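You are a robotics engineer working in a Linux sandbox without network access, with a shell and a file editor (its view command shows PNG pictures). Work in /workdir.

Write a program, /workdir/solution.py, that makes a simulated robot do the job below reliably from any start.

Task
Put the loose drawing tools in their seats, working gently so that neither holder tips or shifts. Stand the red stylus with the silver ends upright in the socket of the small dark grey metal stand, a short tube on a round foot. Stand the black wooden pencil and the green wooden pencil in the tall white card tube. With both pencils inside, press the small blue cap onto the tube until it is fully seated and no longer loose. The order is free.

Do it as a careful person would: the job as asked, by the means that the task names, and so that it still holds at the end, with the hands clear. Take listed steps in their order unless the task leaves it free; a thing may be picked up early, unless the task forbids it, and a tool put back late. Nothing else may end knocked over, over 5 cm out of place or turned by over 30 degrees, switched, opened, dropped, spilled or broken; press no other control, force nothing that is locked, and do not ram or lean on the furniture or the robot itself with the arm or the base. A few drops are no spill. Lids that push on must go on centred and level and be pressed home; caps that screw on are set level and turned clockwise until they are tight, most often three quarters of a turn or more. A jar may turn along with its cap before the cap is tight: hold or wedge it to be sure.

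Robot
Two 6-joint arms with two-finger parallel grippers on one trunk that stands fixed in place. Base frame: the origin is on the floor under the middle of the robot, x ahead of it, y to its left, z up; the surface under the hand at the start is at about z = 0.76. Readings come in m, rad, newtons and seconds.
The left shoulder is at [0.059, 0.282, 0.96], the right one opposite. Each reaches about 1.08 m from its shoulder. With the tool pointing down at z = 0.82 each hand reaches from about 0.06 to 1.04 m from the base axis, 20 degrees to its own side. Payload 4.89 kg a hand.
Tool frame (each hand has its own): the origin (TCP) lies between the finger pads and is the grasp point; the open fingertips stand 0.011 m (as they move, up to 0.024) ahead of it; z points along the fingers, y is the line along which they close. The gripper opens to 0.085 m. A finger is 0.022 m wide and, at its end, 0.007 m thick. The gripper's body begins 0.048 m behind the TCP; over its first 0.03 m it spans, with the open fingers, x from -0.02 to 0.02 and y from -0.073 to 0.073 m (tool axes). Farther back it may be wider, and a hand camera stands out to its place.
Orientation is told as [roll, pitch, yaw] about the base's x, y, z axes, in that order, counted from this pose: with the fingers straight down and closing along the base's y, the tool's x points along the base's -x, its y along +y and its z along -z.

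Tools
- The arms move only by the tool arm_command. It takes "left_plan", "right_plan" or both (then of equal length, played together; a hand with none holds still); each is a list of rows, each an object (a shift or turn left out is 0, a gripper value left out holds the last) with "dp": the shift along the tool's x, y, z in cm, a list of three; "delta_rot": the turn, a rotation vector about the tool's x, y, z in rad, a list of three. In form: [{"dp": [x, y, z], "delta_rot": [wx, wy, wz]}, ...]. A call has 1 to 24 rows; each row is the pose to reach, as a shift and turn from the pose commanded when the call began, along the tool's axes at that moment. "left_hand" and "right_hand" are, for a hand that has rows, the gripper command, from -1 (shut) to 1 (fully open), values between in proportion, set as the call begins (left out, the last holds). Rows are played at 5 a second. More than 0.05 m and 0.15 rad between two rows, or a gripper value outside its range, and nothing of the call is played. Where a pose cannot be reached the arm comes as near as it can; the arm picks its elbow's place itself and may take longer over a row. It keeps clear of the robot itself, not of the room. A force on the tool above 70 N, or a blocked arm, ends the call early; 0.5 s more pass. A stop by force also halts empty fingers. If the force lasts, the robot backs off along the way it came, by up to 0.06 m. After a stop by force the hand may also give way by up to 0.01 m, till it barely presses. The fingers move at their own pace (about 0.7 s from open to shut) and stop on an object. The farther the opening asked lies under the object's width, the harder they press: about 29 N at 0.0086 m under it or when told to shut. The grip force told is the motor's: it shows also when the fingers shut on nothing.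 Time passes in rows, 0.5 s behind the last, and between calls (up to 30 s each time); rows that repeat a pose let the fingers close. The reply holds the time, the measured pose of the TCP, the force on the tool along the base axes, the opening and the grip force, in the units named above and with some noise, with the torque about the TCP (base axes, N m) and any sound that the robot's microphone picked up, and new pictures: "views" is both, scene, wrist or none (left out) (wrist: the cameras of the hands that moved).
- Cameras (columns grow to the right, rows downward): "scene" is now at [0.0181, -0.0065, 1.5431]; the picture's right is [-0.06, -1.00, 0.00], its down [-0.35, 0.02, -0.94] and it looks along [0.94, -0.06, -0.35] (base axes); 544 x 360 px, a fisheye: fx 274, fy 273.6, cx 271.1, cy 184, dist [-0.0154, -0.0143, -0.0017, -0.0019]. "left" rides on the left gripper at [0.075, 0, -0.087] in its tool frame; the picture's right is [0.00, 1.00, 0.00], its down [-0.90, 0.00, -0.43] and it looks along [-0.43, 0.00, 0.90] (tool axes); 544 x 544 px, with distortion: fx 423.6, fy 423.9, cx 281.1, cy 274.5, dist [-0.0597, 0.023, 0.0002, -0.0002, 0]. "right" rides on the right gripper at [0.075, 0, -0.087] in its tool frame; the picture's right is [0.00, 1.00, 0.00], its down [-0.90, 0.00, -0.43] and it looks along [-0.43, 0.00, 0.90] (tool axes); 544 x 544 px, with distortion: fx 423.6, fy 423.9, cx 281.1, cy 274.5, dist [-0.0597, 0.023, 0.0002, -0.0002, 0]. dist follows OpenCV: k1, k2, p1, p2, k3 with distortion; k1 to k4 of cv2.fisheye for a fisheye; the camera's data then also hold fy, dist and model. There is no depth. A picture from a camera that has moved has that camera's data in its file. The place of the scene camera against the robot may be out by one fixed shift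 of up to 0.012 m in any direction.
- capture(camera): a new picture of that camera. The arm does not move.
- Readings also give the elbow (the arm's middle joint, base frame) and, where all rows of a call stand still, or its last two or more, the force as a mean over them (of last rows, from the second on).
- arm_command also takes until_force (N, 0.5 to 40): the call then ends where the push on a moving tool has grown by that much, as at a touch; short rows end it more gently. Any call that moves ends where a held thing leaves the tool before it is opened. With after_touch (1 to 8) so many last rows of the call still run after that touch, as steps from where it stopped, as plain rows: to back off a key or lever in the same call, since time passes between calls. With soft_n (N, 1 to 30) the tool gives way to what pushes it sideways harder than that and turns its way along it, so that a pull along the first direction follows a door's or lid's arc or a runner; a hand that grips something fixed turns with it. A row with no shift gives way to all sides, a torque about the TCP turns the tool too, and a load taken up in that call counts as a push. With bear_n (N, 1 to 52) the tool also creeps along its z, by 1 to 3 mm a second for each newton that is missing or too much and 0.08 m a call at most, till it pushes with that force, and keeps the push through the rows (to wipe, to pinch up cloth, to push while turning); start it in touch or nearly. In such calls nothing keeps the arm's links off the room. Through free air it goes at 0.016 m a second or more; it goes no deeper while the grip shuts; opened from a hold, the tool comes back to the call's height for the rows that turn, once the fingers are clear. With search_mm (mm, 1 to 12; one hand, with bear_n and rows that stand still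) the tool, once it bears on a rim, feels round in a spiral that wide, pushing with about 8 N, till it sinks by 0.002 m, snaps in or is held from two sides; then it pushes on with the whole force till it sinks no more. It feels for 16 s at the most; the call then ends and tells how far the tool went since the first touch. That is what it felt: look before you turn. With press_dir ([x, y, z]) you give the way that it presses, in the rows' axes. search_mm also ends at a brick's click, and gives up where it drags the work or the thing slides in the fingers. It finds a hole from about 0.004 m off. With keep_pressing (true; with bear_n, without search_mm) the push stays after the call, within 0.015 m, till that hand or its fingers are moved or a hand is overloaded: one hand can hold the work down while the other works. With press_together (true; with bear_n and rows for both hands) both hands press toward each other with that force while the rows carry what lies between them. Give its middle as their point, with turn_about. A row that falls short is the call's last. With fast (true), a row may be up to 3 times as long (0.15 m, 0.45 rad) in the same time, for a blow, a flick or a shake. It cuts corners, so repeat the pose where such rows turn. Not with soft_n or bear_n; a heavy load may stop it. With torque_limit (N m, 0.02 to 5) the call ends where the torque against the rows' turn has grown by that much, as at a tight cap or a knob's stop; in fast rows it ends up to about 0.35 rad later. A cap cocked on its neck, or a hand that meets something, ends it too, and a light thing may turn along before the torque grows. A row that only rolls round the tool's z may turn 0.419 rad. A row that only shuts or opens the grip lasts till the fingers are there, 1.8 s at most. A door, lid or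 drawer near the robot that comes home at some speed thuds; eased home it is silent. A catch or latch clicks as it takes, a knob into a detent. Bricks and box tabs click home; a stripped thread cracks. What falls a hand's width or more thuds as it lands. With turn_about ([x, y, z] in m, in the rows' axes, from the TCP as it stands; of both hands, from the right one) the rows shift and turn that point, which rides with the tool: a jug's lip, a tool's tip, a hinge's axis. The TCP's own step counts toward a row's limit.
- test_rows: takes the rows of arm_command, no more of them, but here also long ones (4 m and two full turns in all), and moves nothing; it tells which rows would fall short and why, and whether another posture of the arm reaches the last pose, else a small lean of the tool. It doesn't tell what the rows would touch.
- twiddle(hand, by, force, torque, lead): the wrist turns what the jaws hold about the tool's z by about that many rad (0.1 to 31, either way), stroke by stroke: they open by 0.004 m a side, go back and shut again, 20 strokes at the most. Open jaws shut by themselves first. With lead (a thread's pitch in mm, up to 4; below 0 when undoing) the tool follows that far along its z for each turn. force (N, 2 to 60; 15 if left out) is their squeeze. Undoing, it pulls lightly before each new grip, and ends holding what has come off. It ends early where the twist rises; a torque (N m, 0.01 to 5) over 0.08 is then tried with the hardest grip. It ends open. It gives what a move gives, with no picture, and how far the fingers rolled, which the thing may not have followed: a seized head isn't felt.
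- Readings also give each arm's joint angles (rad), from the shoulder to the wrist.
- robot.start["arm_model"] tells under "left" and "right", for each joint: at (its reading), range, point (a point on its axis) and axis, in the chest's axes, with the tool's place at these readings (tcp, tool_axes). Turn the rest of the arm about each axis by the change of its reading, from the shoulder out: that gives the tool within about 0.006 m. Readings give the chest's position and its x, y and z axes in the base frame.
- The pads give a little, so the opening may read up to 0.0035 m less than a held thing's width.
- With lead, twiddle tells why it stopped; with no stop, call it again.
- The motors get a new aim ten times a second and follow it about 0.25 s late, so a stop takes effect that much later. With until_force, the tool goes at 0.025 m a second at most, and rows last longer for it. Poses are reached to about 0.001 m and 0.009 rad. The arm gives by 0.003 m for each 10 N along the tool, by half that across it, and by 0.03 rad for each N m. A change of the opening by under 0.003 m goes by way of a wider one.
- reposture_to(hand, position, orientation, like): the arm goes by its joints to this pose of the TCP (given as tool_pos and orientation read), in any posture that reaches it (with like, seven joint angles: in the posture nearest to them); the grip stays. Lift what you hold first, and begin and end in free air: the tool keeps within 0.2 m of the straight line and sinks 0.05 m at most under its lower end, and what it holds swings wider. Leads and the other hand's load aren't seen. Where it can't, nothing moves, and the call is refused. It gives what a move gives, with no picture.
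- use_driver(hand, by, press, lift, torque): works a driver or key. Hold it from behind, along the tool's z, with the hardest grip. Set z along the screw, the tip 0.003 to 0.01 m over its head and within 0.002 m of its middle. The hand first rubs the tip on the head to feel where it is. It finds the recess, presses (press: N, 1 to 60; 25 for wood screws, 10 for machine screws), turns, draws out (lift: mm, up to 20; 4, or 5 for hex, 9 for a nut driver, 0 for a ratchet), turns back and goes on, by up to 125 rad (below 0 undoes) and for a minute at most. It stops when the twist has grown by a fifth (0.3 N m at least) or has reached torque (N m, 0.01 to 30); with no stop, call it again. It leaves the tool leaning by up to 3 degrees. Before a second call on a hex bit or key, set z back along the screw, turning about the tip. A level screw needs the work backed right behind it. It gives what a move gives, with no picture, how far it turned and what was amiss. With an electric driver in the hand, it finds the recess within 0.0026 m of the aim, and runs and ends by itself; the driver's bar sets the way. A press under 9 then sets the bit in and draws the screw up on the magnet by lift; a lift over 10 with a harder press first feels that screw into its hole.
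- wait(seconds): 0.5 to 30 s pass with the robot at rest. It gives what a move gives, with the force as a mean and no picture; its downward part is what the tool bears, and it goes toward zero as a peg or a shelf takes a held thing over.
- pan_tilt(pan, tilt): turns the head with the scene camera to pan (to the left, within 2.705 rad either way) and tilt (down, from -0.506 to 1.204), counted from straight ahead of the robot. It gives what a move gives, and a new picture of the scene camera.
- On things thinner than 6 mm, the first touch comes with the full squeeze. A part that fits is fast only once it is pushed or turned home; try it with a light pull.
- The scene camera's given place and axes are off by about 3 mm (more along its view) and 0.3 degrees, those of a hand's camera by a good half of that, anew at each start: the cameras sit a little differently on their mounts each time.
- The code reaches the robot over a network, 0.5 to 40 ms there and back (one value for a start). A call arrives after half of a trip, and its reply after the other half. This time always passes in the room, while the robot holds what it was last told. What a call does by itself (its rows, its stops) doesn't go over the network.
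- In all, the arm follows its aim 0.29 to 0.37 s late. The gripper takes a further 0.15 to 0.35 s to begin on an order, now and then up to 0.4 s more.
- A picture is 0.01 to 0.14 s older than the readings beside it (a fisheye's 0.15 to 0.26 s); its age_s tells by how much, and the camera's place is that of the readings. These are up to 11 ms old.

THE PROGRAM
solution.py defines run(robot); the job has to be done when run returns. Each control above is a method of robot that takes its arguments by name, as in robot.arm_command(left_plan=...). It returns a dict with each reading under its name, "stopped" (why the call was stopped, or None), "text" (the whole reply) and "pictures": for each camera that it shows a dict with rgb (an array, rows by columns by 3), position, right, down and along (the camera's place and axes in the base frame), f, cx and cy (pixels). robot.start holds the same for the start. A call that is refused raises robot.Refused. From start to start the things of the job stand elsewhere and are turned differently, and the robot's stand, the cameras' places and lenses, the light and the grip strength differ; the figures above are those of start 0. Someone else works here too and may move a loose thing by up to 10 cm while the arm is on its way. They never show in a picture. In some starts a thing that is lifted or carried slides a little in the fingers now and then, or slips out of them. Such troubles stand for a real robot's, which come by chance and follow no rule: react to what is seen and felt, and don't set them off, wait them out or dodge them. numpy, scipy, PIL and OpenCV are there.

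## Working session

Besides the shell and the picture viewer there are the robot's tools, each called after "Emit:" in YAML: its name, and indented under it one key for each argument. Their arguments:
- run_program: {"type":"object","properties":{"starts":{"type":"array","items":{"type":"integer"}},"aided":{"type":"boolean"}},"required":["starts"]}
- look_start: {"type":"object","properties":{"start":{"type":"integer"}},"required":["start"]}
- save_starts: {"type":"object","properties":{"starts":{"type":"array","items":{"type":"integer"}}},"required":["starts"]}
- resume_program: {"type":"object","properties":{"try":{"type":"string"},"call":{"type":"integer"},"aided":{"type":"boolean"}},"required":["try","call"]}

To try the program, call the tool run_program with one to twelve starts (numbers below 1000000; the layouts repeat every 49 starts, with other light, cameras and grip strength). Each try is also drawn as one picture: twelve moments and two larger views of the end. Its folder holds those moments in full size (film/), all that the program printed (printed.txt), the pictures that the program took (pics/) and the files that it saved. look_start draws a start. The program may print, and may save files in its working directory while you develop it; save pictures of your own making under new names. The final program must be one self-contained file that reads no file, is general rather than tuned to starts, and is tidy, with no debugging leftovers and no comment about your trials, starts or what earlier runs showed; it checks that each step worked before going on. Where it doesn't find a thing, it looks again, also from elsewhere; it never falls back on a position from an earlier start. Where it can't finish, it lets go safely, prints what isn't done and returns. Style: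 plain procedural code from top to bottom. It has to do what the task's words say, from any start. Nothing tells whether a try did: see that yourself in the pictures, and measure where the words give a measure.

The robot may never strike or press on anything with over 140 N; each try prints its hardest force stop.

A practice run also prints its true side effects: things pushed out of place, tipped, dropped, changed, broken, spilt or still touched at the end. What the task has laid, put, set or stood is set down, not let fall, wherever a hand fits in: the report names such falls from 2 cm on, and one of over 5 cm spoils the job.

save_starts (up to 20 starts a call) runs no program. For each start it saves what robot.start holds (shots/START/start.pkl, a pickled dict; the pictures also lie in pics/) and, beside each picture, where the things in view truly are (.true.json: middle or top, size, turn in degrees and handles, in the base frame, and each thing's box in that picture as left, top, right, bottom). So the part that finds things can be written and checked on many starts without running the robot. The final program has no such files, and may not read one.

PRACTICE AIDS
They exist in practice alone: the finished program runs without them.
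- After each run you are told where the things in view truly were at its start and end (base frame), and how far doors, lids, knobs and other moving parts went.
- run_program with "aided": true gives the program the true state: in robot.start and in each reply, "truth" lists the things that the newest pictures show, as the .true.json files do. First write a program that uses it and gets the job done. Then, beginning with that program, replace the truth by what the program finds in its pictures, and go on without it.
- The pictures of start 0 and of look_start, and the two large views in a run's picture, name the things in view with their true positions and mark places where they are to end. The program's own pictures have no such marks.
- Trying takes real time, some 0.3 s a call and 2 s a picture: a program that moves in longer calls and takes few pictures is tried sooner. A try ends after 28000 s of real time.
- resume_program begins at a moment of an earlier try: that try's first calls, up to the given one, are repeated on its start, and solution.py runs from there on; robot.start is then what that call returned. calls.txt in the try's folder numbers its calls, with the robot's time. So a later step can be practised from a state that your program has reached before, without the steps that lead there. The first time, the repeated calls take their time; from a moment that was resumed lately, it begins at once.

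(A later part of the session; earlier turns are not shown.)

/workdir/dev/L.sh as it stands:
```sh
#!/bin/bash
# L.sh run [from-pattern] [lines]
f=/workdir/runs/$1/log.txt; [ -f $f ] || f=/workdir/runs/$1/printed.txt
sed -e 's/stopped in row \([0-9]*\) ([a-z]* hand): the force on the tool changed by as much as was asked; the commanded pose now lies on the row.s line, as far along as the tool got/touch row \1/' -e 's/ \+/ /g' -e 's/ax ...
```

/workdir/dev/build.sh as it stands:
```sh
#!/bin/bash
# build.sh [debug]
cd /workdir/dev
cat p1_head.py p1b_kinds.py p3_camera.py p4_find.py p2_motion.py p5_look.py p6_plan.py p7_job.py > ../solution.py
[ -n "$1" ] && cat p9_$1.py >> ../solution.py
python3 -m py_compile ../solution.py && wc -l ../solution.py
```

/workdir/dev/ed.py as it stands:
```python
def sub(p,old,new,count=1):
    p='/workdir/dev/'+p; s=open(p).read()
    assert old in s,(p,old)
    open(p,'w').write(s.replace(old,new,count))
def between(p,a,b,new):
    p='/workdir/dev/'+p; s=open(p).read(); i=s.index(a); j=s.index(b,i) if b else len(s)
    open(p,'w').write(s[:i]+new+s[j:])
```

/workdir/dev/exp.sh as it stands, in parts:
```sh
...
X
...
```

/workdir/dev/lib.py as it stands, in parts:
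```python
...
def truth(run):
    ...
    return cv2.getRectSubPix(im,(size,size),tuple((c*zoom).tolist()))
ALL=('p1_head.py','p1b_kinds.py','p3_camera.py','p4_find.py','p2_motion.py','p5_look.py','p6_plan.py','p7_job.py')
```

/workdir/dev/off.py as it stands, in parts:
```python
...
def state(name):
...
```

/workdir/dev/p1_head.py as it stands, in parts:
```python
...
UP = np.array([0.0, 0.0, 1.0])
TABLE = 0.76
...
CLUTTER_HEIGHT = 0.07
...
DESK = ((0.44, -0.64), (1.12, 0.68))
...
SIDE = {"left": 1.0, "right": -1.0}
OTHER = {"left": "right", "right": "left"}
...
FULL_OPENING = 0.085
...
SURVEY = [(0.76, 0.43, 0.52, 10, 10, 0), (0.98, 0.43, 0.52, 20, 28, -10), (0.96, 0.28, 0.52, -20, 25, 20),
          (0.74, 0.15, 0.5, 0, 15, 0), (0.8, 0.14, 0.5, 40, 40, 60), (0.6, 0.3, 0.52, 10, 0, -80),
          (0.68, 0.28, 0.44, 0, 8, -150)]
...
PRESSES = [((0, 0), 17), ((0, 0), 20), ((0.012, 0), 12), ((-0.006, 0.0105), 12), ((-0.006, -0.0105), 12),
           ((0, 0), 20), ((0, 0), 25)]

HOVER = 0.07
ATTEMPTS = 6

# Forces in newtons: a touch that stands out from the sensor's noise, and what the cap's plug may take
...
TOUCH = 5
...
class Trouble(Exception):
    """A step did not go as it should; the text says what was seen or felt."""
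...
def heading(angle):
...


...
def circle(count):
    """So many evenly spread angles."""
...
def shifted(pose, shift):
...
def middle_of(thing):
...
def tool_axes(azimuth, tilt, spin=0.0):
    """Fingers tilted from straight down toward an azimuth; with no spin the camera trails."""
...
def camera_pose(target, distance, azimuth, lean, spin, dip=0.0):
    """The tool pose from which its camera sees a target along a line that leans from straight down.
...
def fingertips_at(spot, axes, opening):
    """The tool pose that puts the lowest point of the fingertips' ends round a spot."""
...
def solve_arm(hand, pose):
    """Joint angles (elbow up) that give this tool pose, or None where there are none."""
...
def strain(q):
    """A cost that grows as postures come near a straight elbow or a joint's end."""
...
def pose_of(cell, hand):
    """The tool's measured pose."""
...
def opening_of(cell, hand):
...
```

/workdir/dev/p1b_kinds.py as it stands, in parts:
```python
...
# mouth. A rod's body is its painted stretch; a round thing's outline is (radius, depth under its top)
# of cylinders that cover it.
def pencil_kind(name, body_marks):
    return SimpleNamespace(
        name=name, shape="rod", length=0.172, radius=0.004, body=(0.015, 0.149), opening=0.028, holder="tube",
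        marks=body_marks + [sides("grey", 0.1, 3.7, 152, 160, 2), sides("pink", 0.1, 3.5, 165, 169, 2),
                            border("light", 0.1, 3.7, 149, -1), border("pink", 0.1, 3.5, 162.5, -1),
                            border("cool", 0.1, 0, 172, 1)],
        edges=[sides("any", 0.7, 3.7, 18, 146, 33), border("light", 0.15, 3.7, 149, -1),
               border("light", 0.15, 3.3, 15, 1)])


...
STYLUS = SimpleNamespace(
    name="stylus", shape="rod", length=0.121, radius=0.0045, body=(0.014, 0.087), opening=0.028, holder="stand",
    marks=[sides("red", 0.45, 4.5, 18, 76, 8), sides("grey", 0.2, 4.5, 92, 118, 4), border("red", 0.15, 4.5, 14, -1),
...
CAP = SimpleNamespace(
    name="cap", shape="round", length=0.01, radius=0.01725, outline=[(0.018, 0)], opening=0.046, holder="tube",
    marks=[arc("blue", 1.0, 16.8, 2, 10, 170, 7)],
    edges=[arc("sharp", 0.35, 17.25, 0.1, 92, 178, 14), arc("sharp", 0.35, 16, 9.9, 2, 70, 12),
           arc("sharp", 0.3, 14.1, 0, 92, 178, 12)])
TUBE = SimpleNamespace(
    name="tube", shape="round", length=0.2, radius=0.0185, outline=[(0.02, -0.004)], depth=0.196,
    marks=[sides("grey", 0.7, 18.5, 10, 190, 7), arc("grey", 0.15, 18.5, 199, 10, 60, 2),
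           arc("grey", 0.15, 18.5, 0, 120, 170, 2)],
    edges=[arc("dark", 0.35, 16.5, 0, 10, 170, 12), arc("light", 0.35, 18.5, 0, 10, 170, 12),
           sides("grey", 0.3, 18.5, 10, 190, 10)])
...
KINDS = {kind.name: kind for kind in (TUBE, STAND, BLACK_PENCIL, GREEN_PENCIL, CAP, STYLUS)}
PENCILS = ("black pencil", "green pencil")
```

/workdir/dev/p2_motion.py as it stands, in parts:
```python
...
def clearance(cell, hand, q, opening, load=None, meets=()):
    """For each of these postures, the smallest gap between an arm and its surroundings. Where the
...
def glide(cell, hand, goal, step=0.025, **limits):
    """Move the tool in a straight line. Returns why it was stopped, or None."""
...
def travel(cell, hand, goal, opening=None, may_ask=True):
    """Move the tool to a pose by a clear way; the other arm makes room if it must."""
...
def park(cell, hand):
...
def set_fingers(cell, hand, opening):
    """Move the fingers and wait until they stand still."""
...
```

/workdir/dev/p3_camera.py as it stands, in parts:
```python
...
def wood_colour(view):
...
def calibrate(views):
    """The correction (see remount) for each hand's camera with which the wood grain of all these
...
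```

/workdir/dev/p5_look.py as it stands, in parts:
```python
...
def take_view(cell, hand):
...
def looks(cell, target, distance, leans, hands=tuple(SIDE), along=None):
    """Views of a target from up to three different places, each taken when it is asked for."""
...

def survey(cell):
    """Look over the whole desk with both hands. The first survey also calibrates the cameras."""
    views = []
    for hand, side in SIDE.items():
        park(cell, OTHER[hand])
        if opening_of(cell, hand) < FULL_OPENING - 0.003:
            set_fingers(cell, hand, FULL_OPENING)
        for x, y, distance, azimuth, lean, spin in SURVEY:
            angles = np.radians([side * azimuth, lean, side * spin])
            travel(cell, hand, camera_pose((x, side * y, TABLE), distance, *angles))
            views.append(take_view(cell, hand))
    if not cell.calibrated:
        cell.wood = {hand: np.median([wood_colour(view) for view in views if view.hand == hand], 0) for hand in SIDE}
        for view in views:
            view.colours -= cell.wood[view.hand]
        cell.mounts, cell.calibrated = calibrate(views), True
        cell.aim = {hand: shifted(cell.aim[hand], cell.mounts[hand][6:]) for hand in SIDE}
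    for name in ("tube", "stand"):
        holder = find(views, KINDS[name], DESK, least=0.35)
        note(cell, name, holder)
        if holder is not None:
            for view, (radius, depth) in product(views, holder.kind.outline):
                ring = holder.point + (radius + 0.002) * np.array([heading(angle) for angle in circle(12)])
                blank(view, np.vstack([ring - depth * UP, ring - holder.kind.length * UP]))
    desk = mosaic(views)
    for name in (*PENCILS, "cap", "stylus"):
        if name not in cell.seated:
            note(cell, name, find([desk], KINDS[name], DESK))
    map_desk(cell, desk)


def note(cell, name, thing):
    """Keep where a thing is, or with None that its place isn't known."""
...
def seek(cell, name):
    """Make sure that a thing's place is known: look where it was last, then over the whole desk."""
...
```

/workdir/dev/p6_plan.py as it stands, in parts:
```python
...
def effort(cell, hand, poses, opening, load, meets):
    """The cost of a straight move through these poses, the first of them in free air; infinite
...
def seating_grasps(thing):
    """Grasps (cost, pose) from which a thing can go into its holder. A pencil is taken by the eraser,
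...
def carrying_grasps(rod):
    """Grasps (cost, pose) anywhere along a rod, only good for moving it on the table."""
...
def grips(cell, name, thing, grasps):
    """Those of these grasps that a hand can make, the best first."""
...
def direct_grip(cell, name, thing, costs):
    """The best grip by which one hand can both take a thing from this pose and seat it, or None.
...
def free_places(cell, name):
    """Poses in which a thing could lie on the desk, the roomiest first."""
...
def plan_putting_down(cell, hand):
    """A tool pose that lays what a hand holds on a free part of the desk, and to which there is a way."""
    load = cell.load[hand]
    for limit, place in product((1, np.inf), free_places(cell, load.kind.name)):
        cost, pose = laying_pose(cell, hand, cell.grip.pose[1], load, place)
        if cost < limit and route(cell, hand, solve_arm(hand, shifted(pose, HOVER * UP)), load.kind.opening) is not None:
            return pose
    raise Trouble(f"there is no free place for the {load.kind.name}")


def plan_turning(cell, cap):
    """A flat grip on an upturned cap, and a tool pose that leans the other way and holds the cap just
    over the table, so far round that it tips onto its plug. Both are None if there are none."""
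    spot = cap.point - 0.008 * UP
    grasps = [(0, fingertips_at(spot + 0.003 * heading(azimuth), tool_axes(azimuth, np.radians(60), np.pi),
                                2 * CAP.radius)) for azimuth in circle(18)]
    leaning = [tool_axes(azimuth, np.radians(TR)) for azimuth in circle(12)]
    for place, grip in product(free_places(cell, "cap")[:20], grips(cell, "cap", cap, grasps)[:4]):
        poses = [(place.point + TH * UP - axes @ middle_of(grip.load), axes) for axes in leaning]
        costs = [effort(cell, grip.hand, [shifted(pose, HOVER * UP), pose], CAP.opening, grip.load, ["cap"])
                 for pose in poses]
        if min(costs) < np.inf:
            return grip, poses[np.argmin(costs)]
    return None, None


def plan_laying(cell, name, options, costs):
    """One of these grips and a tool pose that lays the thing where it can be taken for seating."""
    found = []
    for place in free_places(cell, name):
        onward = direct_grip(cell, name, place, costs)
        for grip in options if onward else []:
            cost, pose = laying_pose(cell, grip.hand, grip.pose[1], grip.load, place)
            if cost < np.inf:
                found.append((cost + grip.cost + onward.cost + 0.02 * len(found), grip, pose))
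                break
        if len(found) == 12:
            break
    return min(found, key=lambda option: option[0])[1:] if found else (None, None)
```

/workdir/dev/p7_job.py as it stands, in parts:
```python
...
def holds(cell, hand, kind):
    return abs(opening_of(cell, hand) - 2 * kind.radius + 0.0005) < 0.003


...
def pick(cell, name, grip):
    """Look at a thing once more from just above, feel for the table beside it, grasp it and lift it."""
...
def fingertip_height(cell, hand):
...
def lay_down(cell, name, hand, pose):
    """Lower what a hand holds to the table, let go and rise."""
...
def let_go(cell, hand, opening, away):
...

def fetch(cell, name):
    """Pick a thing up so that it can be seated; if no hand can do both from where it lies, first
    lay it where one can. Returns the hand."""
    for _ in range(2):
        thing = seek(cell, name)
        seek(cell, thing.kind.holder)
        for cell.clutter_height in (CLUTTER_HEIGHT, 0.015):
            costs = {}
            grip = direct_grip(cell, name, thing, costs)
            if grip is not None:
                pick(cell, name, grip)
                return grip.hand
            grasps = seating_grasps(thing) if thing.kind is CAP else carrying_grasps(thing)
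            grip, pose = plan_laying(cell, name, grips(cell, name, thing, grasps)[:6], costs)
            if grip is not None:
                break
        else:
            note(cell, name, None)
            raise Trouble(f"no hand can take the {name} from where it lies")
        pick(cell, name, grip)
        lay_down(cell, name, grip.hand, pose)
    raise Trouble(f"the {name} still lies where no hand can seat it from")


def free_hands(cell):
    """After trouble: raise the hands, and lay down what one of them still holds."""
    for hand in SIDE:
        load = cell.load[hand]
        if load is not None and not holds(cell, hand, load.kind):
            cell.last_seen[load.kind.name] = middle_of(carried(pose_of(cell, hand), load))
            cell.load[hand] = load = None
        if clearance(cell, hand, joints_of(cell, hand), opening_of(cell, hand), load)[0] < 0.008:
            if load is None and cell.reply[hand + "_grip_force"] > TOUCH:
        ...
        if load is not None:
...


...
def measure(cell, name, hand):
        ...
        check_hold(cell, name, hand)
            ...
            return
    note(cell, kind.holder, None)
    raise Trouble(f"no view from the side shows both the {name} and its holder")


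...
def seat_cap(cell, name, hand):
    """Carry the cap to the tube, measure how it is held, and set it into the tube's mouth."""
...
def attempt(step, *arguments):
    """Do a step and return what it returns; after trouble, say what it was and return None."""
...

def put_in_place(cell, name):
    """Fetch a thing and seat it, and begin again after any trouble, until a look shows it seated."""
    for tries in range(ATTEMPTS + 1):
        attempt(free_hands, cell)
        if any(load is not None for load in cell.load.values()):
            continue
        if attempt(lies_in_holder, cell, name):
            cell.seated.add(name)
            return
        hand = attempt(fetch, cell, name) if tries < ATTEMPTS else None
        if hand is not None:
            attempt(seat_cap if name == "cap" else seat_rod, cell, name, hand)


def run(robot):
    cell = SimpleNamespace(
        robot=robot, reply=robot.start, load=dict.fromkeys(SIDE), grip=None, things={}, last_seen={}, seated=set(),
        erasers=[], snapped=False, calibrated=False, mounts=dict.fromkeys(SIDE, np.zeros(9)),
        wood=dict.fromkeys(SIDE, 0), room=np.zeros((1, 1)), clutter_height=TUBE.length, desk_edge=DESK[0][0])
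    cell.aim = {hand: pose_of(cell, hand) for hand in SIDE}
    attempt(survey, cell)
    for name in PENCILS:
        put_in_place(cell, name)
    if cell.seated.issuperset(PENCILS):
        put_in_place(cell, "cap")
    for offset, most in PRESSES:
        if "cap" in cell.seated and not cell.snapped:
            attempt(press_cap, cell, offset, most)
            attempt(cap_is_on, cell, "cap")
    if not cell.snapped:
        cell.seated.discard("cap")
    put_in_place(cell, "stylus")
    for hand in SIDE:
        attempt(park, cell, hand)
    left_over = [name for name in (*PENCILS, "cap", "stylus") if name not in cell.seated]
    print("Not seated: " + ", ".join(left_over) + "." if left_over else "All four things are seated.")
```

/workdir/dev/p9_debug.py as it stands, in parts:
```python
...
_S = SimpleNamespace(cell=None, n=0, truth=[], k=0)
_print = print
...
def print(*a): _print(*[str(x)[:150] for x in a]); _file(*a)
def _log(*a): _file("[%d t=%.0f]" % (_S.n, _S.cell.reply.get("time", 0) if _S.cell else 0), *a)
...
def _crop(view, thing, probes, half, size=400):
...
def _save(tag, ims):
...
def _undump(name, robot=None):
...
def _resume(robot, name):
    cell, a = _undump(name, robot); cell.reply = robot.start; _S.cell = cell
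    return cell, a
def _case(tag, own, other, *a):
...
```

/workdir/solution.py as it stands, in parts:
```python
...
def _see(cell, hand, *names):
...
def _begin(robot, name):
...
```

View /tmp/s.png

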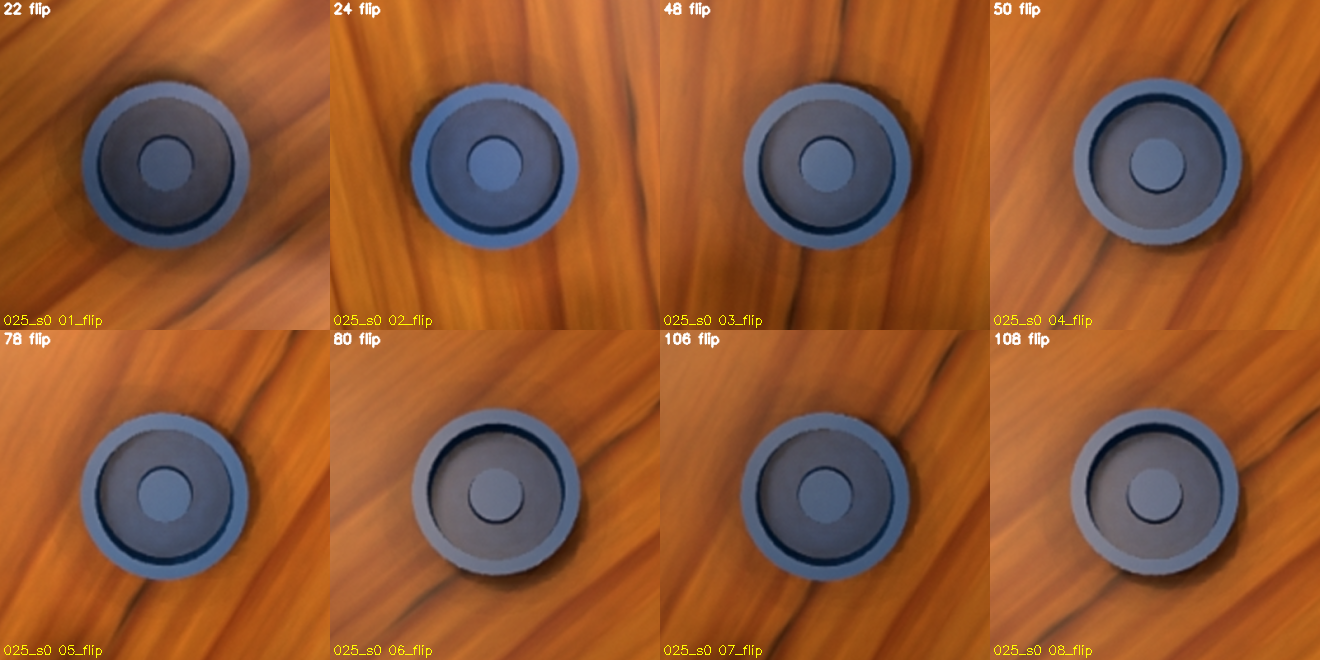

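```bash
cd /workdir/dev && cat > /tmp/t2.py <<'E'
exec(open('/workdir/dev/off.py').read())
cell,_=state('024_start0/state_79_cap.gz'); cap=cell.things['cap']
for TR,TH in ((68,0.055),(68,0.065),(72,0.07),(72,0.08),(80,0.09),(80,0.11),(85,0.12)):
  g,p=plan_turning(cell,cap); print(TR,TH,g and (g.hand,g.cost,g.load.point,p[0],clearance(cell,g.hand,solve_arm(g.hand,p),0.046,None,['cap'])))
E
python3 /tmp/t2.py
```

```text
68 0.055 None
68 0.065 ('right', np.float64(1.2139450804756275), array([-0.0056, -0.    ,  0.0163]), array([0.6639, 0.1   , 0.8329]), array([0.0103]))
72 0.07 ('right', np.float64(1.2139450804756275), array([-0.0056, -0.    ,  0.0163]), array([0.6669, 0.1105, 0.8364]), array([0.0053]))
72 0.08 ('right', np.float64(1.2139450804756275), array([-0.0056, -0.    ,  0.0163]), array([0.6641, 0.1   , 0.8464]), array([0.0063]))
80 0.09 ('right', np.float64(1.2139450804756275), array([-0.0056, -0.    ,  0.0163]), array([0.7451, 0.0825, 0.8535]), array([0.0061]))
80 0.11 ('left', np.float64(1.3012483764254945), array([-0.0056, -0.    ,  0.0163]), array([0.6951, 0.1175, 0.8735]), array([0.0189]))
85 0.12 ('left', np.float64(1.3012483764254945), array([-0.0056, -0.    ,  0.0163]), array([0.6948, 0.117 , 0.8818]), array([0.0195]))
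```

```bash
cd /workdir/dev && ./exp.sh <<'E'
def run(robot):
    global TR, TH
    cell, _ = _begin(robot, "024_start0/state_79_cap.gz")
    for TR, TH in ((80, 0.095), (54, 0.024), (72, 0.073), (54, 0.024), (85, 0.12), (54, 0.024)):
        try:
            cap = seek(cell, "cap")
            g, p = plan_turning(cell, cap)
            if g is None: _print("no plan"); continue
            pick(cell, "cap", g); _print(TR, "width", opening_of(cell, g.hand))
            lay_down(cell, "cap", g.hand, p)
            cap = seek(cell, "cap")
            for k, view in zip(range(2), looks(cell, cap.point, 0.17, (10, 35))):
                _save("flip", [_crop(view, cap, [], 0.035)]); _case("flip", view, view, cap)
            _see(cell, view.hand, "blue cap")
        except Trouble as t:
            _print(t); free_hands(cell)
E
```

```text
(no output)
```

Emit:
resume_program:
  try: "024_start0"
  call: 79
  aided: true

```text
start 0: the program ran to its end; ended at 512 s after 123 calls; force stops 0; side effects: none; picture: runs/027_start0/film.png
truly, at the start (base frame, m): stylus middle [0.779, 0.188, 0.765], turned 109.0 degrees; stylus stand top [1.018, 0.007, 0.768], turned 140.0 degrees; drawing pencil middle [0.72, 0.373, 0.764], turned 60.0 degrees; pencil tube top [0.716, -0.046, 0.764], turned -65.0 degrees; drawing pencil middle [0.93, 0.269, 0.764], turned 24.0 degrees; card tube middle [0.716, -0.046, 0.86], turned -65.0 degrees; blue cap middle [0.67, -0.2, 0.765], turned -90.0 degrees
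truly, at the end (base frame, m): stylus stand top [1.018, 0.007, 0.768], turned 140.0 degrees; pencil tube top [0.716, -0.046, 0.764], turned -65.0 degrees; card tube middle [0.716, -0.046, 0.86], turned -65.0 degrees; blue cap middle [0.661, 0.139, 0.765], turned 105.0 degrees; stylus stand middle [1.018, 0.007, 0.785], turned 140.0 degrees
truly, parts that move: trackpad slides from 0 (shut) to 1 (open) mm: -0 at the start, -0 to -0 on the way, -0 at the end
80 width 0.0343
    [('blue', [0.647, 0.039, 0.765], 0, [0.76, 0.77])]
54 width 0.0342
    [('blue', [0.728, 0.096, 0.765], 0, [0.76, 0.77])]
72 width 0.0332
    [('blue', [0.66, 0.139, 0.765], 180, [0.76, 0.77])]
the fingers stand 29.3 mm apart: they don't hold the cap
the fingers stand 29.1 mm apart: they don't hold the cap
the fingers stand 29.0 mm apart: they don't hold the cap
```

```bash
cd /workdir && rm /tmp/s.png; python3 dev/sheet.py /tmp/s.png 6 220 runs/027_start0/dbg_*_flip.png
```

```text
(no output)
```

View /tmp/s.png

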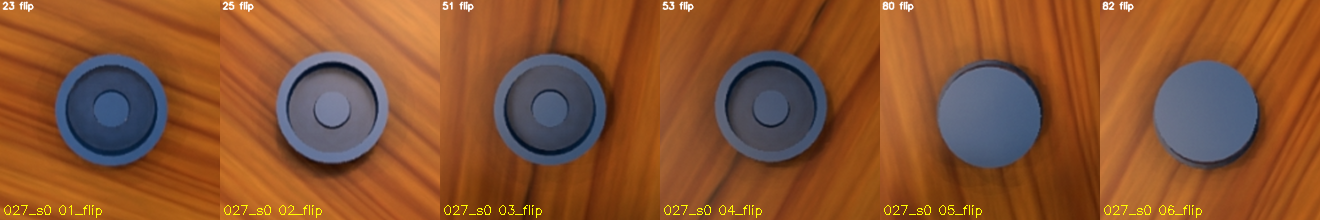

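```bash
cd /workdir/dev && python3 - <<'E'
from ed import *
between('p6_plan.py','def plan_turning','def plan_laying','''def plan_turning(cell, cap):
    """A flat grip on an upturned cap, and a tool pose that leans the other way and holds the cap just
    over the table, so far round that it tips onto its plug."""
    spot = cap.point - 0.008 * UP
    grasps = [(0, fingertips_at(spot + 0.003 * heading(azimuth), tool_axes(azimuth, np.radians(60), np.pi),
                                2 * CAP.radius)) for azimuth in circle(18)]
    leaning = [tool_axes(azimuth, np.radians(54)) for azimuth in circle(12)]
    for place, grip in product(free_places(cell, "cap")[:20], grips(cell, "cap", cap, grasps)[:4]):
        poses = [(place.point + 0.024 * UP - axes @ middle_of(grip.load), axes) for axes in leaning]
        costs = [effort(cell, grip.hand, [shifted(pose, HOVER * UP), pose], CAP.opening, grip.load, ["cap"])
                 for pose in poses]
        if min(costs) < np.inf:
            return grip, poses[np.argmin(costs)]
    raise Trouble("no hand can turn the cap over")


''')
open('p6_plan.py','a').write('''

def plan_fetching(cell, thing):
    """A grip on a thing and, unless it can go straight to its holder so, a tool pose that lays it down
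    anew. Where there is none, the desk's other things are taken to be low."""
    name, costs = thing.kind.name, {}
    for cell.clutter_height in (CLUTTER_HEIGHT, 0.015):
        grip = direct_grip(cell, name, thing, costs)
        if grip is not None:
            return grip, None
        grasps = seating_grasps(thing) if thing.kind is CAP else carrying_grasps(thing)
        grip, pose = plan_laying(cell, name, grips(cell, name, thing, grasps)[:6], costs)
        if grip is not None:
            return grip, pose
        costs.clear()
    note(cell, name, None)
    raise Trouble(f"no hand can take the {name} from where it lies")
''')
between('p7_job.py','def fetch','def free_hands','''def fetch(cell, name):
    """Pick a thing up so that it can be seated, and return the hand. It is first laid down anew where no
    hand can do both, and turned over if it is the cap and the fingers find its plug on top."""
    upturned = False
    for _ in range(4):
        thing = seek(cell, name)
        seek(cell, thing.kind.holder)
        grip, pose = (plan_turning if upturned else plan_fetching)(cell, thing)
        pick(cell, name, grip)
        upturned = name == "cap" and not upturned and opening_of(cell, grip.hand) < FLANGE_WIDTH
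        if pose is None and not upturned:
            return grip.hand
        lay_down(cell, name, grip.hand, pose or plan_putting_down(cell, grip.hand))
    raise Trouble(f"the {name} still lies so that no hand can seat it")


''')
sub('p7_job.py','''    return abs(opening_of(cell, hand) - 2 * kind.radius + 0.0005) < 0.003''','''    return kind.widths[0] < opening_of(cell, hand) < kind.widths[1]''')
sub('p1b_kinds.py','''body=(0.015, 0.149), opening=0.028, holder="tube",''','''body=(0.015, 0.149), holder="tube",
        opening=0.028, widths=(0.0045, 0.0105),''')
sub('p1b_kinds.py','''body=(0.014, 0.087), opening=0.028, holder="stand",''','''body=(0.014, 0.087), holder="stand",
    opening=0.028, widths=(0.0055, 0.0115),''')
sub('p1b_kinds.py','''outline=[(0.018, 0)], opening=0.046, holder="tube",''','''outline=[(0.018, 0)], holder="tube",
    opening=0.046, widths=(0.027, 0.037),''')
sub('p1b_kinds.py','''# of cylinders that cover it.''','''# of cylinders that cover it. The fingers come at a thing with an opening and hold it between two widths.''')
sub('p1_head.py','''HOVER = 0.07
''','''# Fingers that stand closer than this hold the cap by its plug.
FLANGE_WIDTH = 0.031

HOVER = 0.07
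''')
E
head -3 ../runs/027_start0/calls.txt; grep -n "" ../runs/027_start0/calls.txt | sed -n '158,166p' | cut -c1-150; grep -n "PICK cap" ../runs/027_start0/log.txt
```

```text
1 4.3 s arm_command
2 7.0 s arm_command
3 7.1 s capture
158:158 426.6 s arm_command
159:159 426.6 s capture
160:160 430.3 s arm_command
161:161 430.3 s capture
162:162 430.7 s capture
163:163 436.6 s arm_command
164:164 439.5 s arm_command
165:165 444.6 s arm_command
166:166 444.6 s capture
1:[0 t=216] PICK cap left [ 0.6569 -0.1996  0.783 ] z [ 0.87  0.   -0.5 ] cost 1.30
13:[26 t=285] PICK cap left [0.6411 0.0489 0.783 ] z [ 0.43 -0.75 -0.5 ] cost 1.21
25:[54 t=357] PICK cap left [0.7174 0.0939 0.783 ] z [ 0.81  0.3  -0.5 ] cost 1.25
38:[83 t=430] PICK cap left [0.6656 0.1486 0.783 ] z [-0.43 -0.75 -0.5 ] cost 1.21
47:[98 t=466] PICK cap left [0.6673 0.1506 0.783 ] z [-0.43 -0.75 -0.5 ] cost 1.21
55:[112 t=491] PICK cap left [0.6675 0.1501 0.783 ] z [-0.43 -0.75 -0.5 ] cost 1.21
```

```bash
cd /workdir/dev && python3 - <<'E'
from ed import *
between('p7_job.py','def put_in_place',None,'''def put_in_place(cell, name):
    """Fetch a thing and seat it, and begin again after any trouble, until a look shows it seated."""
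    for tries in range(ATTEMPTS + 1):
        attempt(free_hands, cell)
        if any(load is not None for load in cell.load.values()):
            continue
        if attempt(lies_in_holder, cell, name):
            cell.seated.add(name)
            return
        hand = attempt(fetch, cell, name) if tries < ATTEMPTS else None
        if hand is not None:
            attempt(seat_cap if name == "cap" else seat_rod, cell, name, hand)


def press_home(cell):
    """Press on the cap that lies in the tube's mouth; it stays among the seated things only if it snaps in."""
    for offset, most in PRESSES:
        if cell.snapped:
            return
        attempt(press_cap, cell, offset, most)
        attempt(free_hands, cell)
        if not attempt(cap_is_on, cell, "cap"):
            cell.snapped = False
            break
    if not cell.snapped:
        cell.seated.remove("cap")


def withdraw(cell, hand):
    """Take a hand out of the way. What it couldn't lay down elsewhere is first lowered where it is."""
    if cell.load[hand] is not None:
        down = (TABLE - fingertip_height(cell, hand)) * UP
        glide(cell, hand, shifted(cell.aim[hand], down), 0.005, until_force=TOUCH)
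        let_go(cell, hand, cell.load[hand].kind.opening, HOVER * UP)
    park(cell, hand)


def run(robot):
    cell = SimpleNamespace(
        robot=robot, reply=robot.start, load=dict.fromkeys(SIDE), grip=None, things={}, last_seen={}, seated=set(),
        erasers=[], snapped=False, surveys=0, mounts=dict.fromkeys(SIDE, np.zeros(9)), wood=dict.fromkeys(SIDE, 0),
        room=np.zeros((1, 1)), clutter_height=TUBE.length, desk_edge=DESK[0][0])
    cell.aim = {hand: pose_of(cell, hand) for hand in SIDE}
    attempt(survey, cell)
    for name in LOOSE * ROUNDS:
        if name not in cell.seated and (name != "cap" or cell.seated.issuperset(PENCILS)):
            put_in_place(cell, name)
            if name == "cap" and name in cell.seated:
                press_home(cell)
    for hand in SIDE:
        attempt(withdraw, cell, hand)
    left_over = [name for name in LOOSE if name not in cell.seated]
    print("Not seated: " + ", ".join(left_over) + "." if left_over else "All four things are seated.")
''')
sub('p1b_kinds.py','''PENCILS = ("black pencil", "green pencil")''','''PENCILS = ("black pencil", "green pencil")
LOOSE = (*PENCILS, "cap", "stylus")''')
sub('p1_head.py','ATTEMPTS = 6\n','ATTEMPTS = 5\nROUNDS = 2\n')
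between('p5_look.py','def survey(cell)','    for name in ("tube", "stand"):','''def survey_poses(hand, count):
    """A hand's poses for a survey. Each later one looks from other sides where the arm can."""
    side, swing = SIDE[hand], (0, 30, -30)[count % 3]
    for x, y, distance, azimuth, lean, spin in SURVEY:
        poses = [camera_pose((x, side * y, TABLE), distance, *np.radians([side * angle, lean + more, side * spin]))
                 for angle, more in ((azimuth + swing, abs(swing) / 3), (azimuth, 0))]
        yield poses[solve_arm(hand, poses[0]) is None]


def survey(cell):
    """Look over the whole desk with both hands. The first survey also calibrates the cameras."""
    views = []
    for hand in SIDE:
        park(cell, OTHER[hand])
        if opening_of(cell, hand) < FULL_OPENING - 0.003:
            set_fingers(cell, hand, FULL_OPENING)
        for pose in survey_poses(hand, cell.surveys):
            travel(cell, hand, pose)
            views.append(take_view(cell, hand))
    if cell.surveys == 0:
        cell.wood = {hand: np.median([wood_colour(view) for view in views if view.hand == hand], 0) for hand in SIDE}
        for view in views:
            view.colours -= cell.wood[view.hand]
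        cell.mounts = calibrate(views)
        cell.aim = {hand: shifted(cell.aim[hand], cell.mounts[hand][6:]) for hand in SIDE}
    cell.surveys += 1
''')
sub('p5_look.py','for name in (*PENCILS, "cap", "stylus"):','for name in LOOSE:')
sub('p6_plan.py','''    """A tool pose that lays what a hand holds on a free part of the desk, and to which there is a way."""''','''    """A tool pose that lays what a hand holds on a free part of the desk, or else back where it came from."""''')
sub('p6_plan.py','''    raise Trouble(f"there is no free place for the {load.kind.name}")''','''    return cell.grip.pose''')
sub('p9_debug.py','''cell, a = _undump(name, robot); cell.reply = robot.start; _S.cell = cell''','''cell, a = _undump(name, robot); cell.reply = robot.start; _S.cell = cell; cell.surveys = getattr(cell, "surveys", 1)''')
E
cat > /tmp/t2.py <<'E'
exec(open('/workdir/dev/off.py').read())
cell,_=state('024_start0/state_79_cap.gz')
for c in range(3):
  for hand in ('left',):
    P=list(survey_poses(hand,c)); Q=[solve_arm(hand,p) for p in P]
    print(c,[ (np.round(p[0],2).tolist(), round(float(clearance(cell,hand,q,0.085)[0]),2), round(float(strain(q)),2)) for p,q in zip(P,Q)])
E
python3 /tmp/t2.py
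./exp.sh <<'E'
def run(robot):
    cell, _ = _begin(robot, "024_start0/state_79_cap.gz")
    note(cell, "cap", None); cell.last_seen["cap"] = np.array([0.66, 0.139, 0.765])
    put_in_place(cell, "cap"); press_home(cell); _print(cell.seated, cell.snapped); _see(cell, "left"); _see(cell, "right")
    survey(cell); survey(cell)
E
```

```text
0 [([0.72, 0.42, 1.17], 0.12, 0.0), ([0.82, 0.38, 1.14], 0.14, 0.0), ([0.82, 0.32, 1.14], 0.14, 0.0), ([0.67, 0.15, 1.14], 0.14, 0.0), ([0.63, -0.03, 1.07], 0.09, 0.01), ([0.6, 0.33, 1.17], 0.14, 0.0), ([0.61, 0.3, 1.08], 0.14, 0.0)]
1 [([0.67, 0.36, 1.15], 0.14, 0.0), ([0.83, 0.26, 1.1], 0.14, 0.0), ([0.75, 0.23, 1.11], 0.14, 0.0), ([0.62, 0.08, 1.13], 0.14, 0.0), ([0.63, -0.03, 1.07], 0.09, 0.01), ([0.53, 0.28, 1.16], 0.14, 0.0), ([0.61, 0.3, 1.08], 0.14, 0.0)]
2 [([0.66, 0.47, 1.15], 0.14, 0.0), ([0.76, 0.47, 1.1], 0.14, 0.0), ([0.82, 0.44, 1.11], 0.14, 0.0), ([0.62, 0.22, 1.13], 0.14, 0.0), ([0.52, 0.06, 1.02], 0.14, 0.0), ([0.55, 0.35, 1.16], 0.14, 0.0), ([0.58, 0.36, 1.06], 0.14, 0.0)]
```

Emit:
resume_program:
  try: "027_start0"
  call: 162
  aided: true

```text
start 0: the program ran to its end; ended at 650 s after 103 calls; force stops 0; side effects: none; picture: runs/028_start0/film.png
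truly, at the start (base frame, m): stylus middle [0.779, 0.188, 0.765], turned 109.0 degrees; stylus stand top [1.018, 0.007, 0.768], turned 140.0 degrees; drawing pencil middle [0.72, 0.373, 0.764], turned 60.0 degrees; pencil tube top [0.716, -0.046, 0.764], turned -65.0 degrees; drawing pencil middle [0.93, 0.269, 0.764], turned 24.0 degrees; card tube middle [0.716, -0.046, 0.86], turned -65.0 degrees; blue cap middle [0.67, -0.2, 0.765], turned -90.0 degrees
truly, at the end (base frame, m): stylus middle [0.779, 0.188, 0.765], turned 109.0 degrees; stylus stand top [1.018, 0.007, 0.768], turned 140.0 degrees; pencil tube top [0.716, -0.046, 0.764], turned -66.0 degrees; card tube middle [0.716, -0.046, 0.86], turned -66.0 degrees; blue cap middle [0.716, -0.046, 0.957], turned 168.0 degrees
truly, parts that move: trackpad slides from 0 (shut) to 1 (open) mm: -0 at the start, -0 to -0 on the way, -0 at the end
{'green pencil', 'cap', 'black pencil'} True
    [('card', [0.716, -0.046, 0.86], 0, [0.76, 0.96]), ('blue', [0.716, -0.046, 0.957], 0, [0.952, 0.962])]
    [('card', [0.716, -0.046, 0.86], 0, [0.76, 0.96]), ('blue', [0.716, -0.046, 0.957], 0, [0.952, 0.962])]
```

```bash
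cd /workdir/dev && ./L.sh 028_start0 . 90 | grep -v "mouth\|stop: touch\|touch [lr]" | cut -c1-170
```

```text
[0 t=430] SEEK cap [0.66 0.139 0.765]
[2 t=434] find cap pt [0.6928 0.1089 0.77 ] sc 0.98 mid [0.6928 0.1089 0.765 ] 0.1s
 truth blue cap [0.693, 0.109, 0.765] yaw 151.0 tilt 0 [0.76, 0.77]
[2 t=434] PICK cap right [0.6928 0.1089 0.7893] z [ 0. 0. -1.] cost 0.17
[4 t=442] find cap pt [0.6933 0.1097 0.77 ] sc 0.90 mid [0.6933 0.1097 0.765 ] 0.0s
 truth blue cap [0.693, 0.109, 0.765] yaw 151.0 tilt 0 [0.76, 0.77]
[11 t=458] picked w=0.0345 pt [-0.0004 0. 0.0194] ax [-0.002 -0. -1. ] sc 1.00
[12 t=462] over [ 0.7396 -0.0393 1.0394] z [ 0. 0. -1.] w 0.0345
[16 t=470] find tube pt [ 0.7157 -0.0445 0.96 ] sc 0.92 mid [ 0.7157 -0.0445 0.86 ] 0.1s
 truth card tube [0.716, -0.046, 0.86] yaw -65.0 tilt 0 [0.76, 0.96]
[16 t=470] held cap pt [ 0.7402 -0.0376 1.0194] ax [0.008 0.027 1. ] sc 0.45 | load [-0.0009 0.0017 0.0199] [-0.013 0.02 -1. ] was [-0.0004 0. 0.0194] [-0.002 -0. -1. ] 2
 truth card tube [0.716, -0.046, 0.86] yaw -65.0 tilt 0 [0.76, 0.96]
 truth blue cap [0.739, -0.039, 1.015] yaw 166.0 tilt 0 [1.01, 1.02]
[21 t=489] let go at [ 0.7156 -0.0477 0.9864] F [-0.3, -0.4, 3.1] w 0.0345
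[26 t=498] CHECK cap_is_on cap True pt [ 0.7161 -0.045 0.96 ] sc 1.00
 truth card tube [0.716, -0.046, 0.86] yaw -65.0 tilt 0 [0.76, 0.96]
 truth blue cap [0.715, -0.046, 0.962] yaw 166.0 tilt 2 [0.956, 0.967]
[37 t=517] stop: None | heard: snap right [0.7175, -0.0469, 0.9841] F [-0.4, 0.3, 11.7] w 0.0
[39 t=523] pressed (0, 0) 17 True
[41 t=525] CHECK cap_is_on cap True pt [ 0.7165 -0.0449 0.96 ] sc 1.00
 truth card tube [0.716, -0.046, 0.86] yaw -66.0 tilt 0 [0.76, 0.96]
 truth blue cap [0.716, -0.046, 0.957] yaw 168.0 tilt 0 [0.952, 0.962]
[43 t=525] SURVEY
[73 t=582] find tube pt [ 0.7155 -0.0447 0.96 ] sc 0.83 mid [ 0.7155 -0.0447 0.86 ] 4.9s
[73 t=582] find stand pt [1.0176 0.007 0.81 ] sc 0.58 mid [1.0176 0.007 0.785 ] 3.8s
[73 t=582] find stylus pt [0.8013 0.1322 0.7645] ax [ 0.331 -0.944 0. ] sc 0.82 mid [0.7812 0.1893 0.7645] 1.8s
[73 t=582] surveyed 16s cpu, edge 0.574 {'left': array([-0.0004, -0.0005, -0.0015, -0.0033, -0.0018, 0.0005, 0.0001, 0.0008, -0.0003]), 'right': array([ 0.0022, 0.0001, -
[73 t=582] SURVEY
[103 t=650] find tube pt [ 0.7156 -0.0447 0.96 ] sc 0.50 mid [ 0.7156 -0.0447 0.86 ] 4.2s
[103 t=650] find stand pt [1.0182 0.0073 0.81 ] sc 0.91 mid [1.0182 0.0073 0.785 ] 3.7s
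[103 t=650] find stylus pt [0.8021 0.1316 0.7645] ax [ 0.335 -0.942 0. ] sc 0.83 mid [0.7818 0.1886 0.7645] 1.6s
[103 t=650] surveyed 14s cpu, edge 0.574 {'left': array([-0.0004, -0.0005, -0.0015, -0.0033, -0.0018, 0.0005, 0.0001, 0.0008, -0.0003]), 'right': array([ 0.0022, 0.0001, 
```

```bash
cd /workdir/dev && python3 - <<'E'
from ed import *
sub('p7_job.py','''    note(cell, kind.holder, None)
    raise Trouble(f"no view from the side''','''    raise Trouble(f"no view from the side''')
sub('p5_look.py','''        note(cell, name, holder)
        if holder is not None:
            for view''','''        if holder is not None:
            note(cell, name, holder)
            for view''')
E
./exp.sh <<'E'
import inspect
def _turning(cell, cap, TR, TH):
    spot = cap.point - 0.008 * UP
    grasps = [(0, fingertips_at(spot + 0.003 * heading(azimuth), tool_axes(azimuth, np.radians(60), np.pi), 2 * CAP.radius)) for azimuth in circle(18)]
    leaning = [tool_axes(azimuth, np.radians(TR)) for azimuth in circle(12)]
    for place, grip in product(free_places(cell, "cap")[:20], grips(cell, "cap", cap, grasps)[:4]):
        poses = [(place.point + TH * UP - axes @ middle_of(grip.load), axes) for axes in leaning]
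        costs = [effort(cell, grip.hand, [shifted(pose, HOVER * UP), pose], CAP.opening, grip.load, ["cap"]) for pose in poses]
        if min(costs) < np.inf:
            return grip, poses[np.argmin(costs)]
def _tilt():
    tr = _S.truth.get("things", []) if isinstance(_S.truth, dict) else _S.truth
    return [t.get("tilt") for t in tr if t["name"] == "blue cap"]
def run(robot):
    cell, _ = _begin(robot, "024_start0/state_79_cap.gz")
    for rep in range(3):
        for k in range(6):
            cap = seek(cell, "cap")
            if k and _tilt() == [180]: break
            g, p = _turning(cell, cap, 85, 0.12)
            pick(cell, "cap", g); lay_down(cell, "cap", g.hand, p)
        _print("flips", k, _tilt()); _log("=========")
        hand = attempt(fetch, cell, "cap"); _print("fetched", hand, hand and opening_of(cell, hand))
        if rep < 2: free_hands(cell)
    seat_cap(cell, "cap", hand); _see(cell, hand)
E
```

```text
(no output)
```

Emit:
resume_program:
  try: "024_start0"
  call: 79
  aided: true

```text
start 0: the program ran to its end; ended at 1222 s after 383 calls; force stops 0; side effects: pencil tube/cap was dropped, not set down; picture: runs/029_start0/film.png
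truly, at the start (base frame, m): stylus middle [0.779, 0.188, 0.765], turned 109.0 degrees; stylus stand top [1.018, 0.007, 0.768], turned 140.0 degrees; drawing pencil middle [0.72, 0.373, 0.764], turned 60.0 degrees; pencil tube top [0.716, -0.046, 0.764], turned -65.0 degrees; drawing pencil middle [0.93, 0.269, 0.764], turned 24.0 degrees; card tube middle [0.716, -0.046, 0.86], turned -65.0 degrees; blue cap middle [0.67, -0.2, 0.765], turned -90.0 degrees
truly, at the end (base frame, m): stylus middle [0.779, 0.188, 0.765], turned 109.0 degrees; stylus stand top [1.018, 0.007, 0.768], turned 140.0 degrees; pencil tube top [0.716, -0.046, 0.764], turned -64.0 degrees; drawing pencil middle [0.718, -0.054, 0.85], turned 44.0 degrees; card tube middle [0.716, -0.046, 0.86], turned -64.0 degrees; blue cap middle [0.716, -0.046, 0.962], turned -25.0 degrees; stylus stand middle [1.018, 0.007, 0.785], turned 140.0 degrees; computer mouse middle [0.925, -0.36, 0.779], turned 6.0 degrees
truly, parts that move: trackpad slides from 0 (shut) to 1 (open) mm: -0 at the start, -0 to -0 on the way, -0 at the end
flips 5 [180]
fetched right 0.0343
flips 1 [180]
fetched right 0.0339
flips 5 [0]
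fetched right 0.0339
    [('card', [0.716, -0.046, 0.86], 0, [0.76, 0.96]), ('blue', [0.716, -0.046, 0.962], 3, [0.956, 0.968])]
```

```bash
cd /workdir/dev && ./L.sh 029_start0 . 300 | grep "====\|picked\|LAY\|Trouble\|truth blue" | cut -c1-100 | uniq | awk '/truth/{t=$0;next} {if(t)print t; t=""; print}'
```

```text
 truth blue cap [0.67, -0.2, 0.765] yaw -90.0 tilt 0 [0.76, 0.77]
[12 t=249] picked w=0.0345 pt [-0.0056 0. 0.0163] ax [ 0.865 0. -0.502] sc 1.00
[12 t=249] LAY cap left [0.6948 0.117 0.8818]
 truth blue cap [0.658, 0.066, 0.765] yaw -17.0 tilt 0 [0.76, 0.77]
[31 t=301] picked w=0.0342 pt [-0.0054 0. 0.0156] ax [ 0.868 -0. -0.496] sc 1.00
[31 t=301] LAY cap left [0.6948 0.117 0.8818]
 truth blue cap [0.66, 0.057, 0.765] yaw -160.0 tilt 0 [0.76, 0.77]
[50 t=348] picked w=0.0345 pt [-0.0058 0. 0.0164] ax [ 0.863 -0. -0.504] sc 1.00
[50 t=348] LAY cap left [0.6948 0.117 0.8818]
 truth blue cap [0.662, 0.062, 0.765] yaw -124.0 tilt 0 [0.76, 0.77]
[69 t=401] picked w=0.0339 pt [-0.0055 -0. 0.0163] ax [ 0.867 0. -0.498] sc 1.00
[69 t=401] LAY cap left [0.6948 0.117 0.8818]
 truth blue cap [0.661, 0.063, 0.765] yaw -20.0 tilt 0 [0.76, 0.77]
[89 t=458] picked w=0.0336 pt [-0.0059 0. 0.0165] ax [ 0.868 0. -0.497] sc 1.00
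[89 t=458] LAY cap left [0.6948 0.117 0.8818]
 truth blue cap [0.699, 0.116, 0.765] yaw 178.0 tilt 180 [0.76, 0.77]
[98 t=487] =========
 truth blue cap [0.699, 0.116, 0.765] yaw 178.0 tilt 180 [0.76, 0.77]
[110 t=515] picked w=0.0303 pt [-0.0001 -0. 0.0198] ax [ 0.003 -0. -1. ] sc 1.00
[110 t=515] LAY cap left [0.6849 0.1 0.7898]
 truth blue cap [0.684, 0.098, 0.765] yaw 178.0 tilt 180 [0.76, 0.77]
[129 t=556] picked w=0.0301 pt [-0.0055 -0. 0.017 ] ax [ 0.862 0. -0.506] sc 1.00
[129 t=556] LAY cap left [0.664 0.1 0.797]
 truth blue cap [0.687, 0.085, 0.765] yaw -126.0 tilt 0 [0.76, 0.77]
[151 t=614] picked w=0.0343 pt [-0.0008 0. 0.0194] ax [-0.002 0. -1. ] sc 1.00
[151 t=614] LAY cap right [0.6842 0.1 0.7894]
 truth blue cap [0.683, 0.102, 0.765] yaw -127.0 tilt 0 [0.76, 0.77]
[171 t=660] picked w=0.0341 pt [-0.0049 -0. 0.0164] ax [ 0.864 0. -0.503] sc 1.00
[171 t=660] LAY cap left [0.6948 0.117 0.8818]
 truth blue cap [0.63, 0.015, 0.765] yaw 20.0 tilt 180 [0.76, 0.77]
[180 t=687] =========
 truth blue cap [0.63, 0.015, 0.765] yaw 20.0 tilt 180 [0.76, 0.77]
[193 t=722] picked w=0.0297 pt [-0.0009 -0. 0.0192] ax [-0. -0. -1.] sc 1.00
[193 t=722] LAY cap right [0.6841 0.1 0.7892]
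 truth blue cap [0.685, 0.101, 0.765] yaw 19.0 tilt 180 [0.76, 0.77]
[214 t=772] picked w=0.0301 pt [-0.0057 0. 0.0167] ax [ 0.864 -0. -0.504] sc 1.00
[214 t=772] LAY cap left [0.664 0.1 0.797]
 truth blue cap [0.679, 0.095, 0.765] yaw 18.0 tilt 0 [0.76, 0.77]
[236 t=830] picked w=0.0339 pt [ 0.0002 -0. 0.0191] ax [-0.007 -0. -1. ] sc 1.00
[236 t=830] LAY cap right [0.6851 0.1 0.7891]
 truth blue cap [0.685, 0.1, 0.765] yaw 17.0 tilt 0 [0.76, 0.77]
[257 t=878] picked w=0.0339 pt [-0.0055 -0. 0.0158] ax [ 0.866 0. -0.5 ] sc 1.00
[257 t=878] LAY cap left [0.6948 0.117 0.8818]
 truth blue cap [0.65, 0.04, 0.765] yaw 45.0 tilt 0 [0.76, 0.77]
[275 t=930] picked w=0.0333 pt [-0.0054 0. 0.0159] ax [ 0.866 0. -0.5 ] sc 1.00
[275 t=930] LAY cap left [0.6948 0.117 0.8818]
 truth blue cap [0.711, 0.145, 0.765] yaw 165.0 tilt 0 [0.76, 0.77]
[293 t=983] picked w=0.0337 pt [-0.0054 -0. 0.0162] ax [ 0.866 0. -0.5 ] sc 1.00
[293 t=983] LAY cap left [0.6948 0.117 0.8818]
 truth blue cap [0.665, 0.059, 0.765] yaw 19.0 tilt 0 [0.76, 0.77]
[310 t=1027] picked w=0.0342 pt [-0.0059 -0. 0.0168] ax [ 0.867 0. -0.498] sc 1.00
[310 t=1027] LAY cap left [0.6948 0.117 0.8818]
 truth blue cap [0.657, 0.056, 0.765] yaw 50.0 tilt 0 [0.76, 0.77]
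[328 t=1078] picked w=0.0338 pt [-0.0059 -0. 0.0161] ax [ 0.865 -0. -0.502] sc 1.00
[328 t=1078] LAY cap left [0.6948 0.117 0.8818]
 truth blue cap [0.666, 0.07, 0.765] yaw -94.0 tilt 0 [0.76, 0.77]
[346 t=1124] picked w=0.0340 pt [-0.0059 0. 0.0161] ax [ 0.868 -0. -0.496] sc 1.00
[346 t=1124] LAY cap left [0.6948 0.117 0.8818]
[353 t=1145] =========
 truth blue cap [0.668, 0.07, 0.765] yaw -39.0 tilt 0 [0.76, 0.77]
[367 t=1185] picked w=0.0339 pt [ 0.0001 -0. 0.0196] ax [-0.005 -0. -1. ] sc 1.00
```

```bash
cd /workdir/dev && sed -i 's/^FLANGE_WIDTH = 0.031$/FLANGE_WIDTH = 0.0317/' p1_head.py && ./build.sh debug
```

```text
1578 ../solution.py
```

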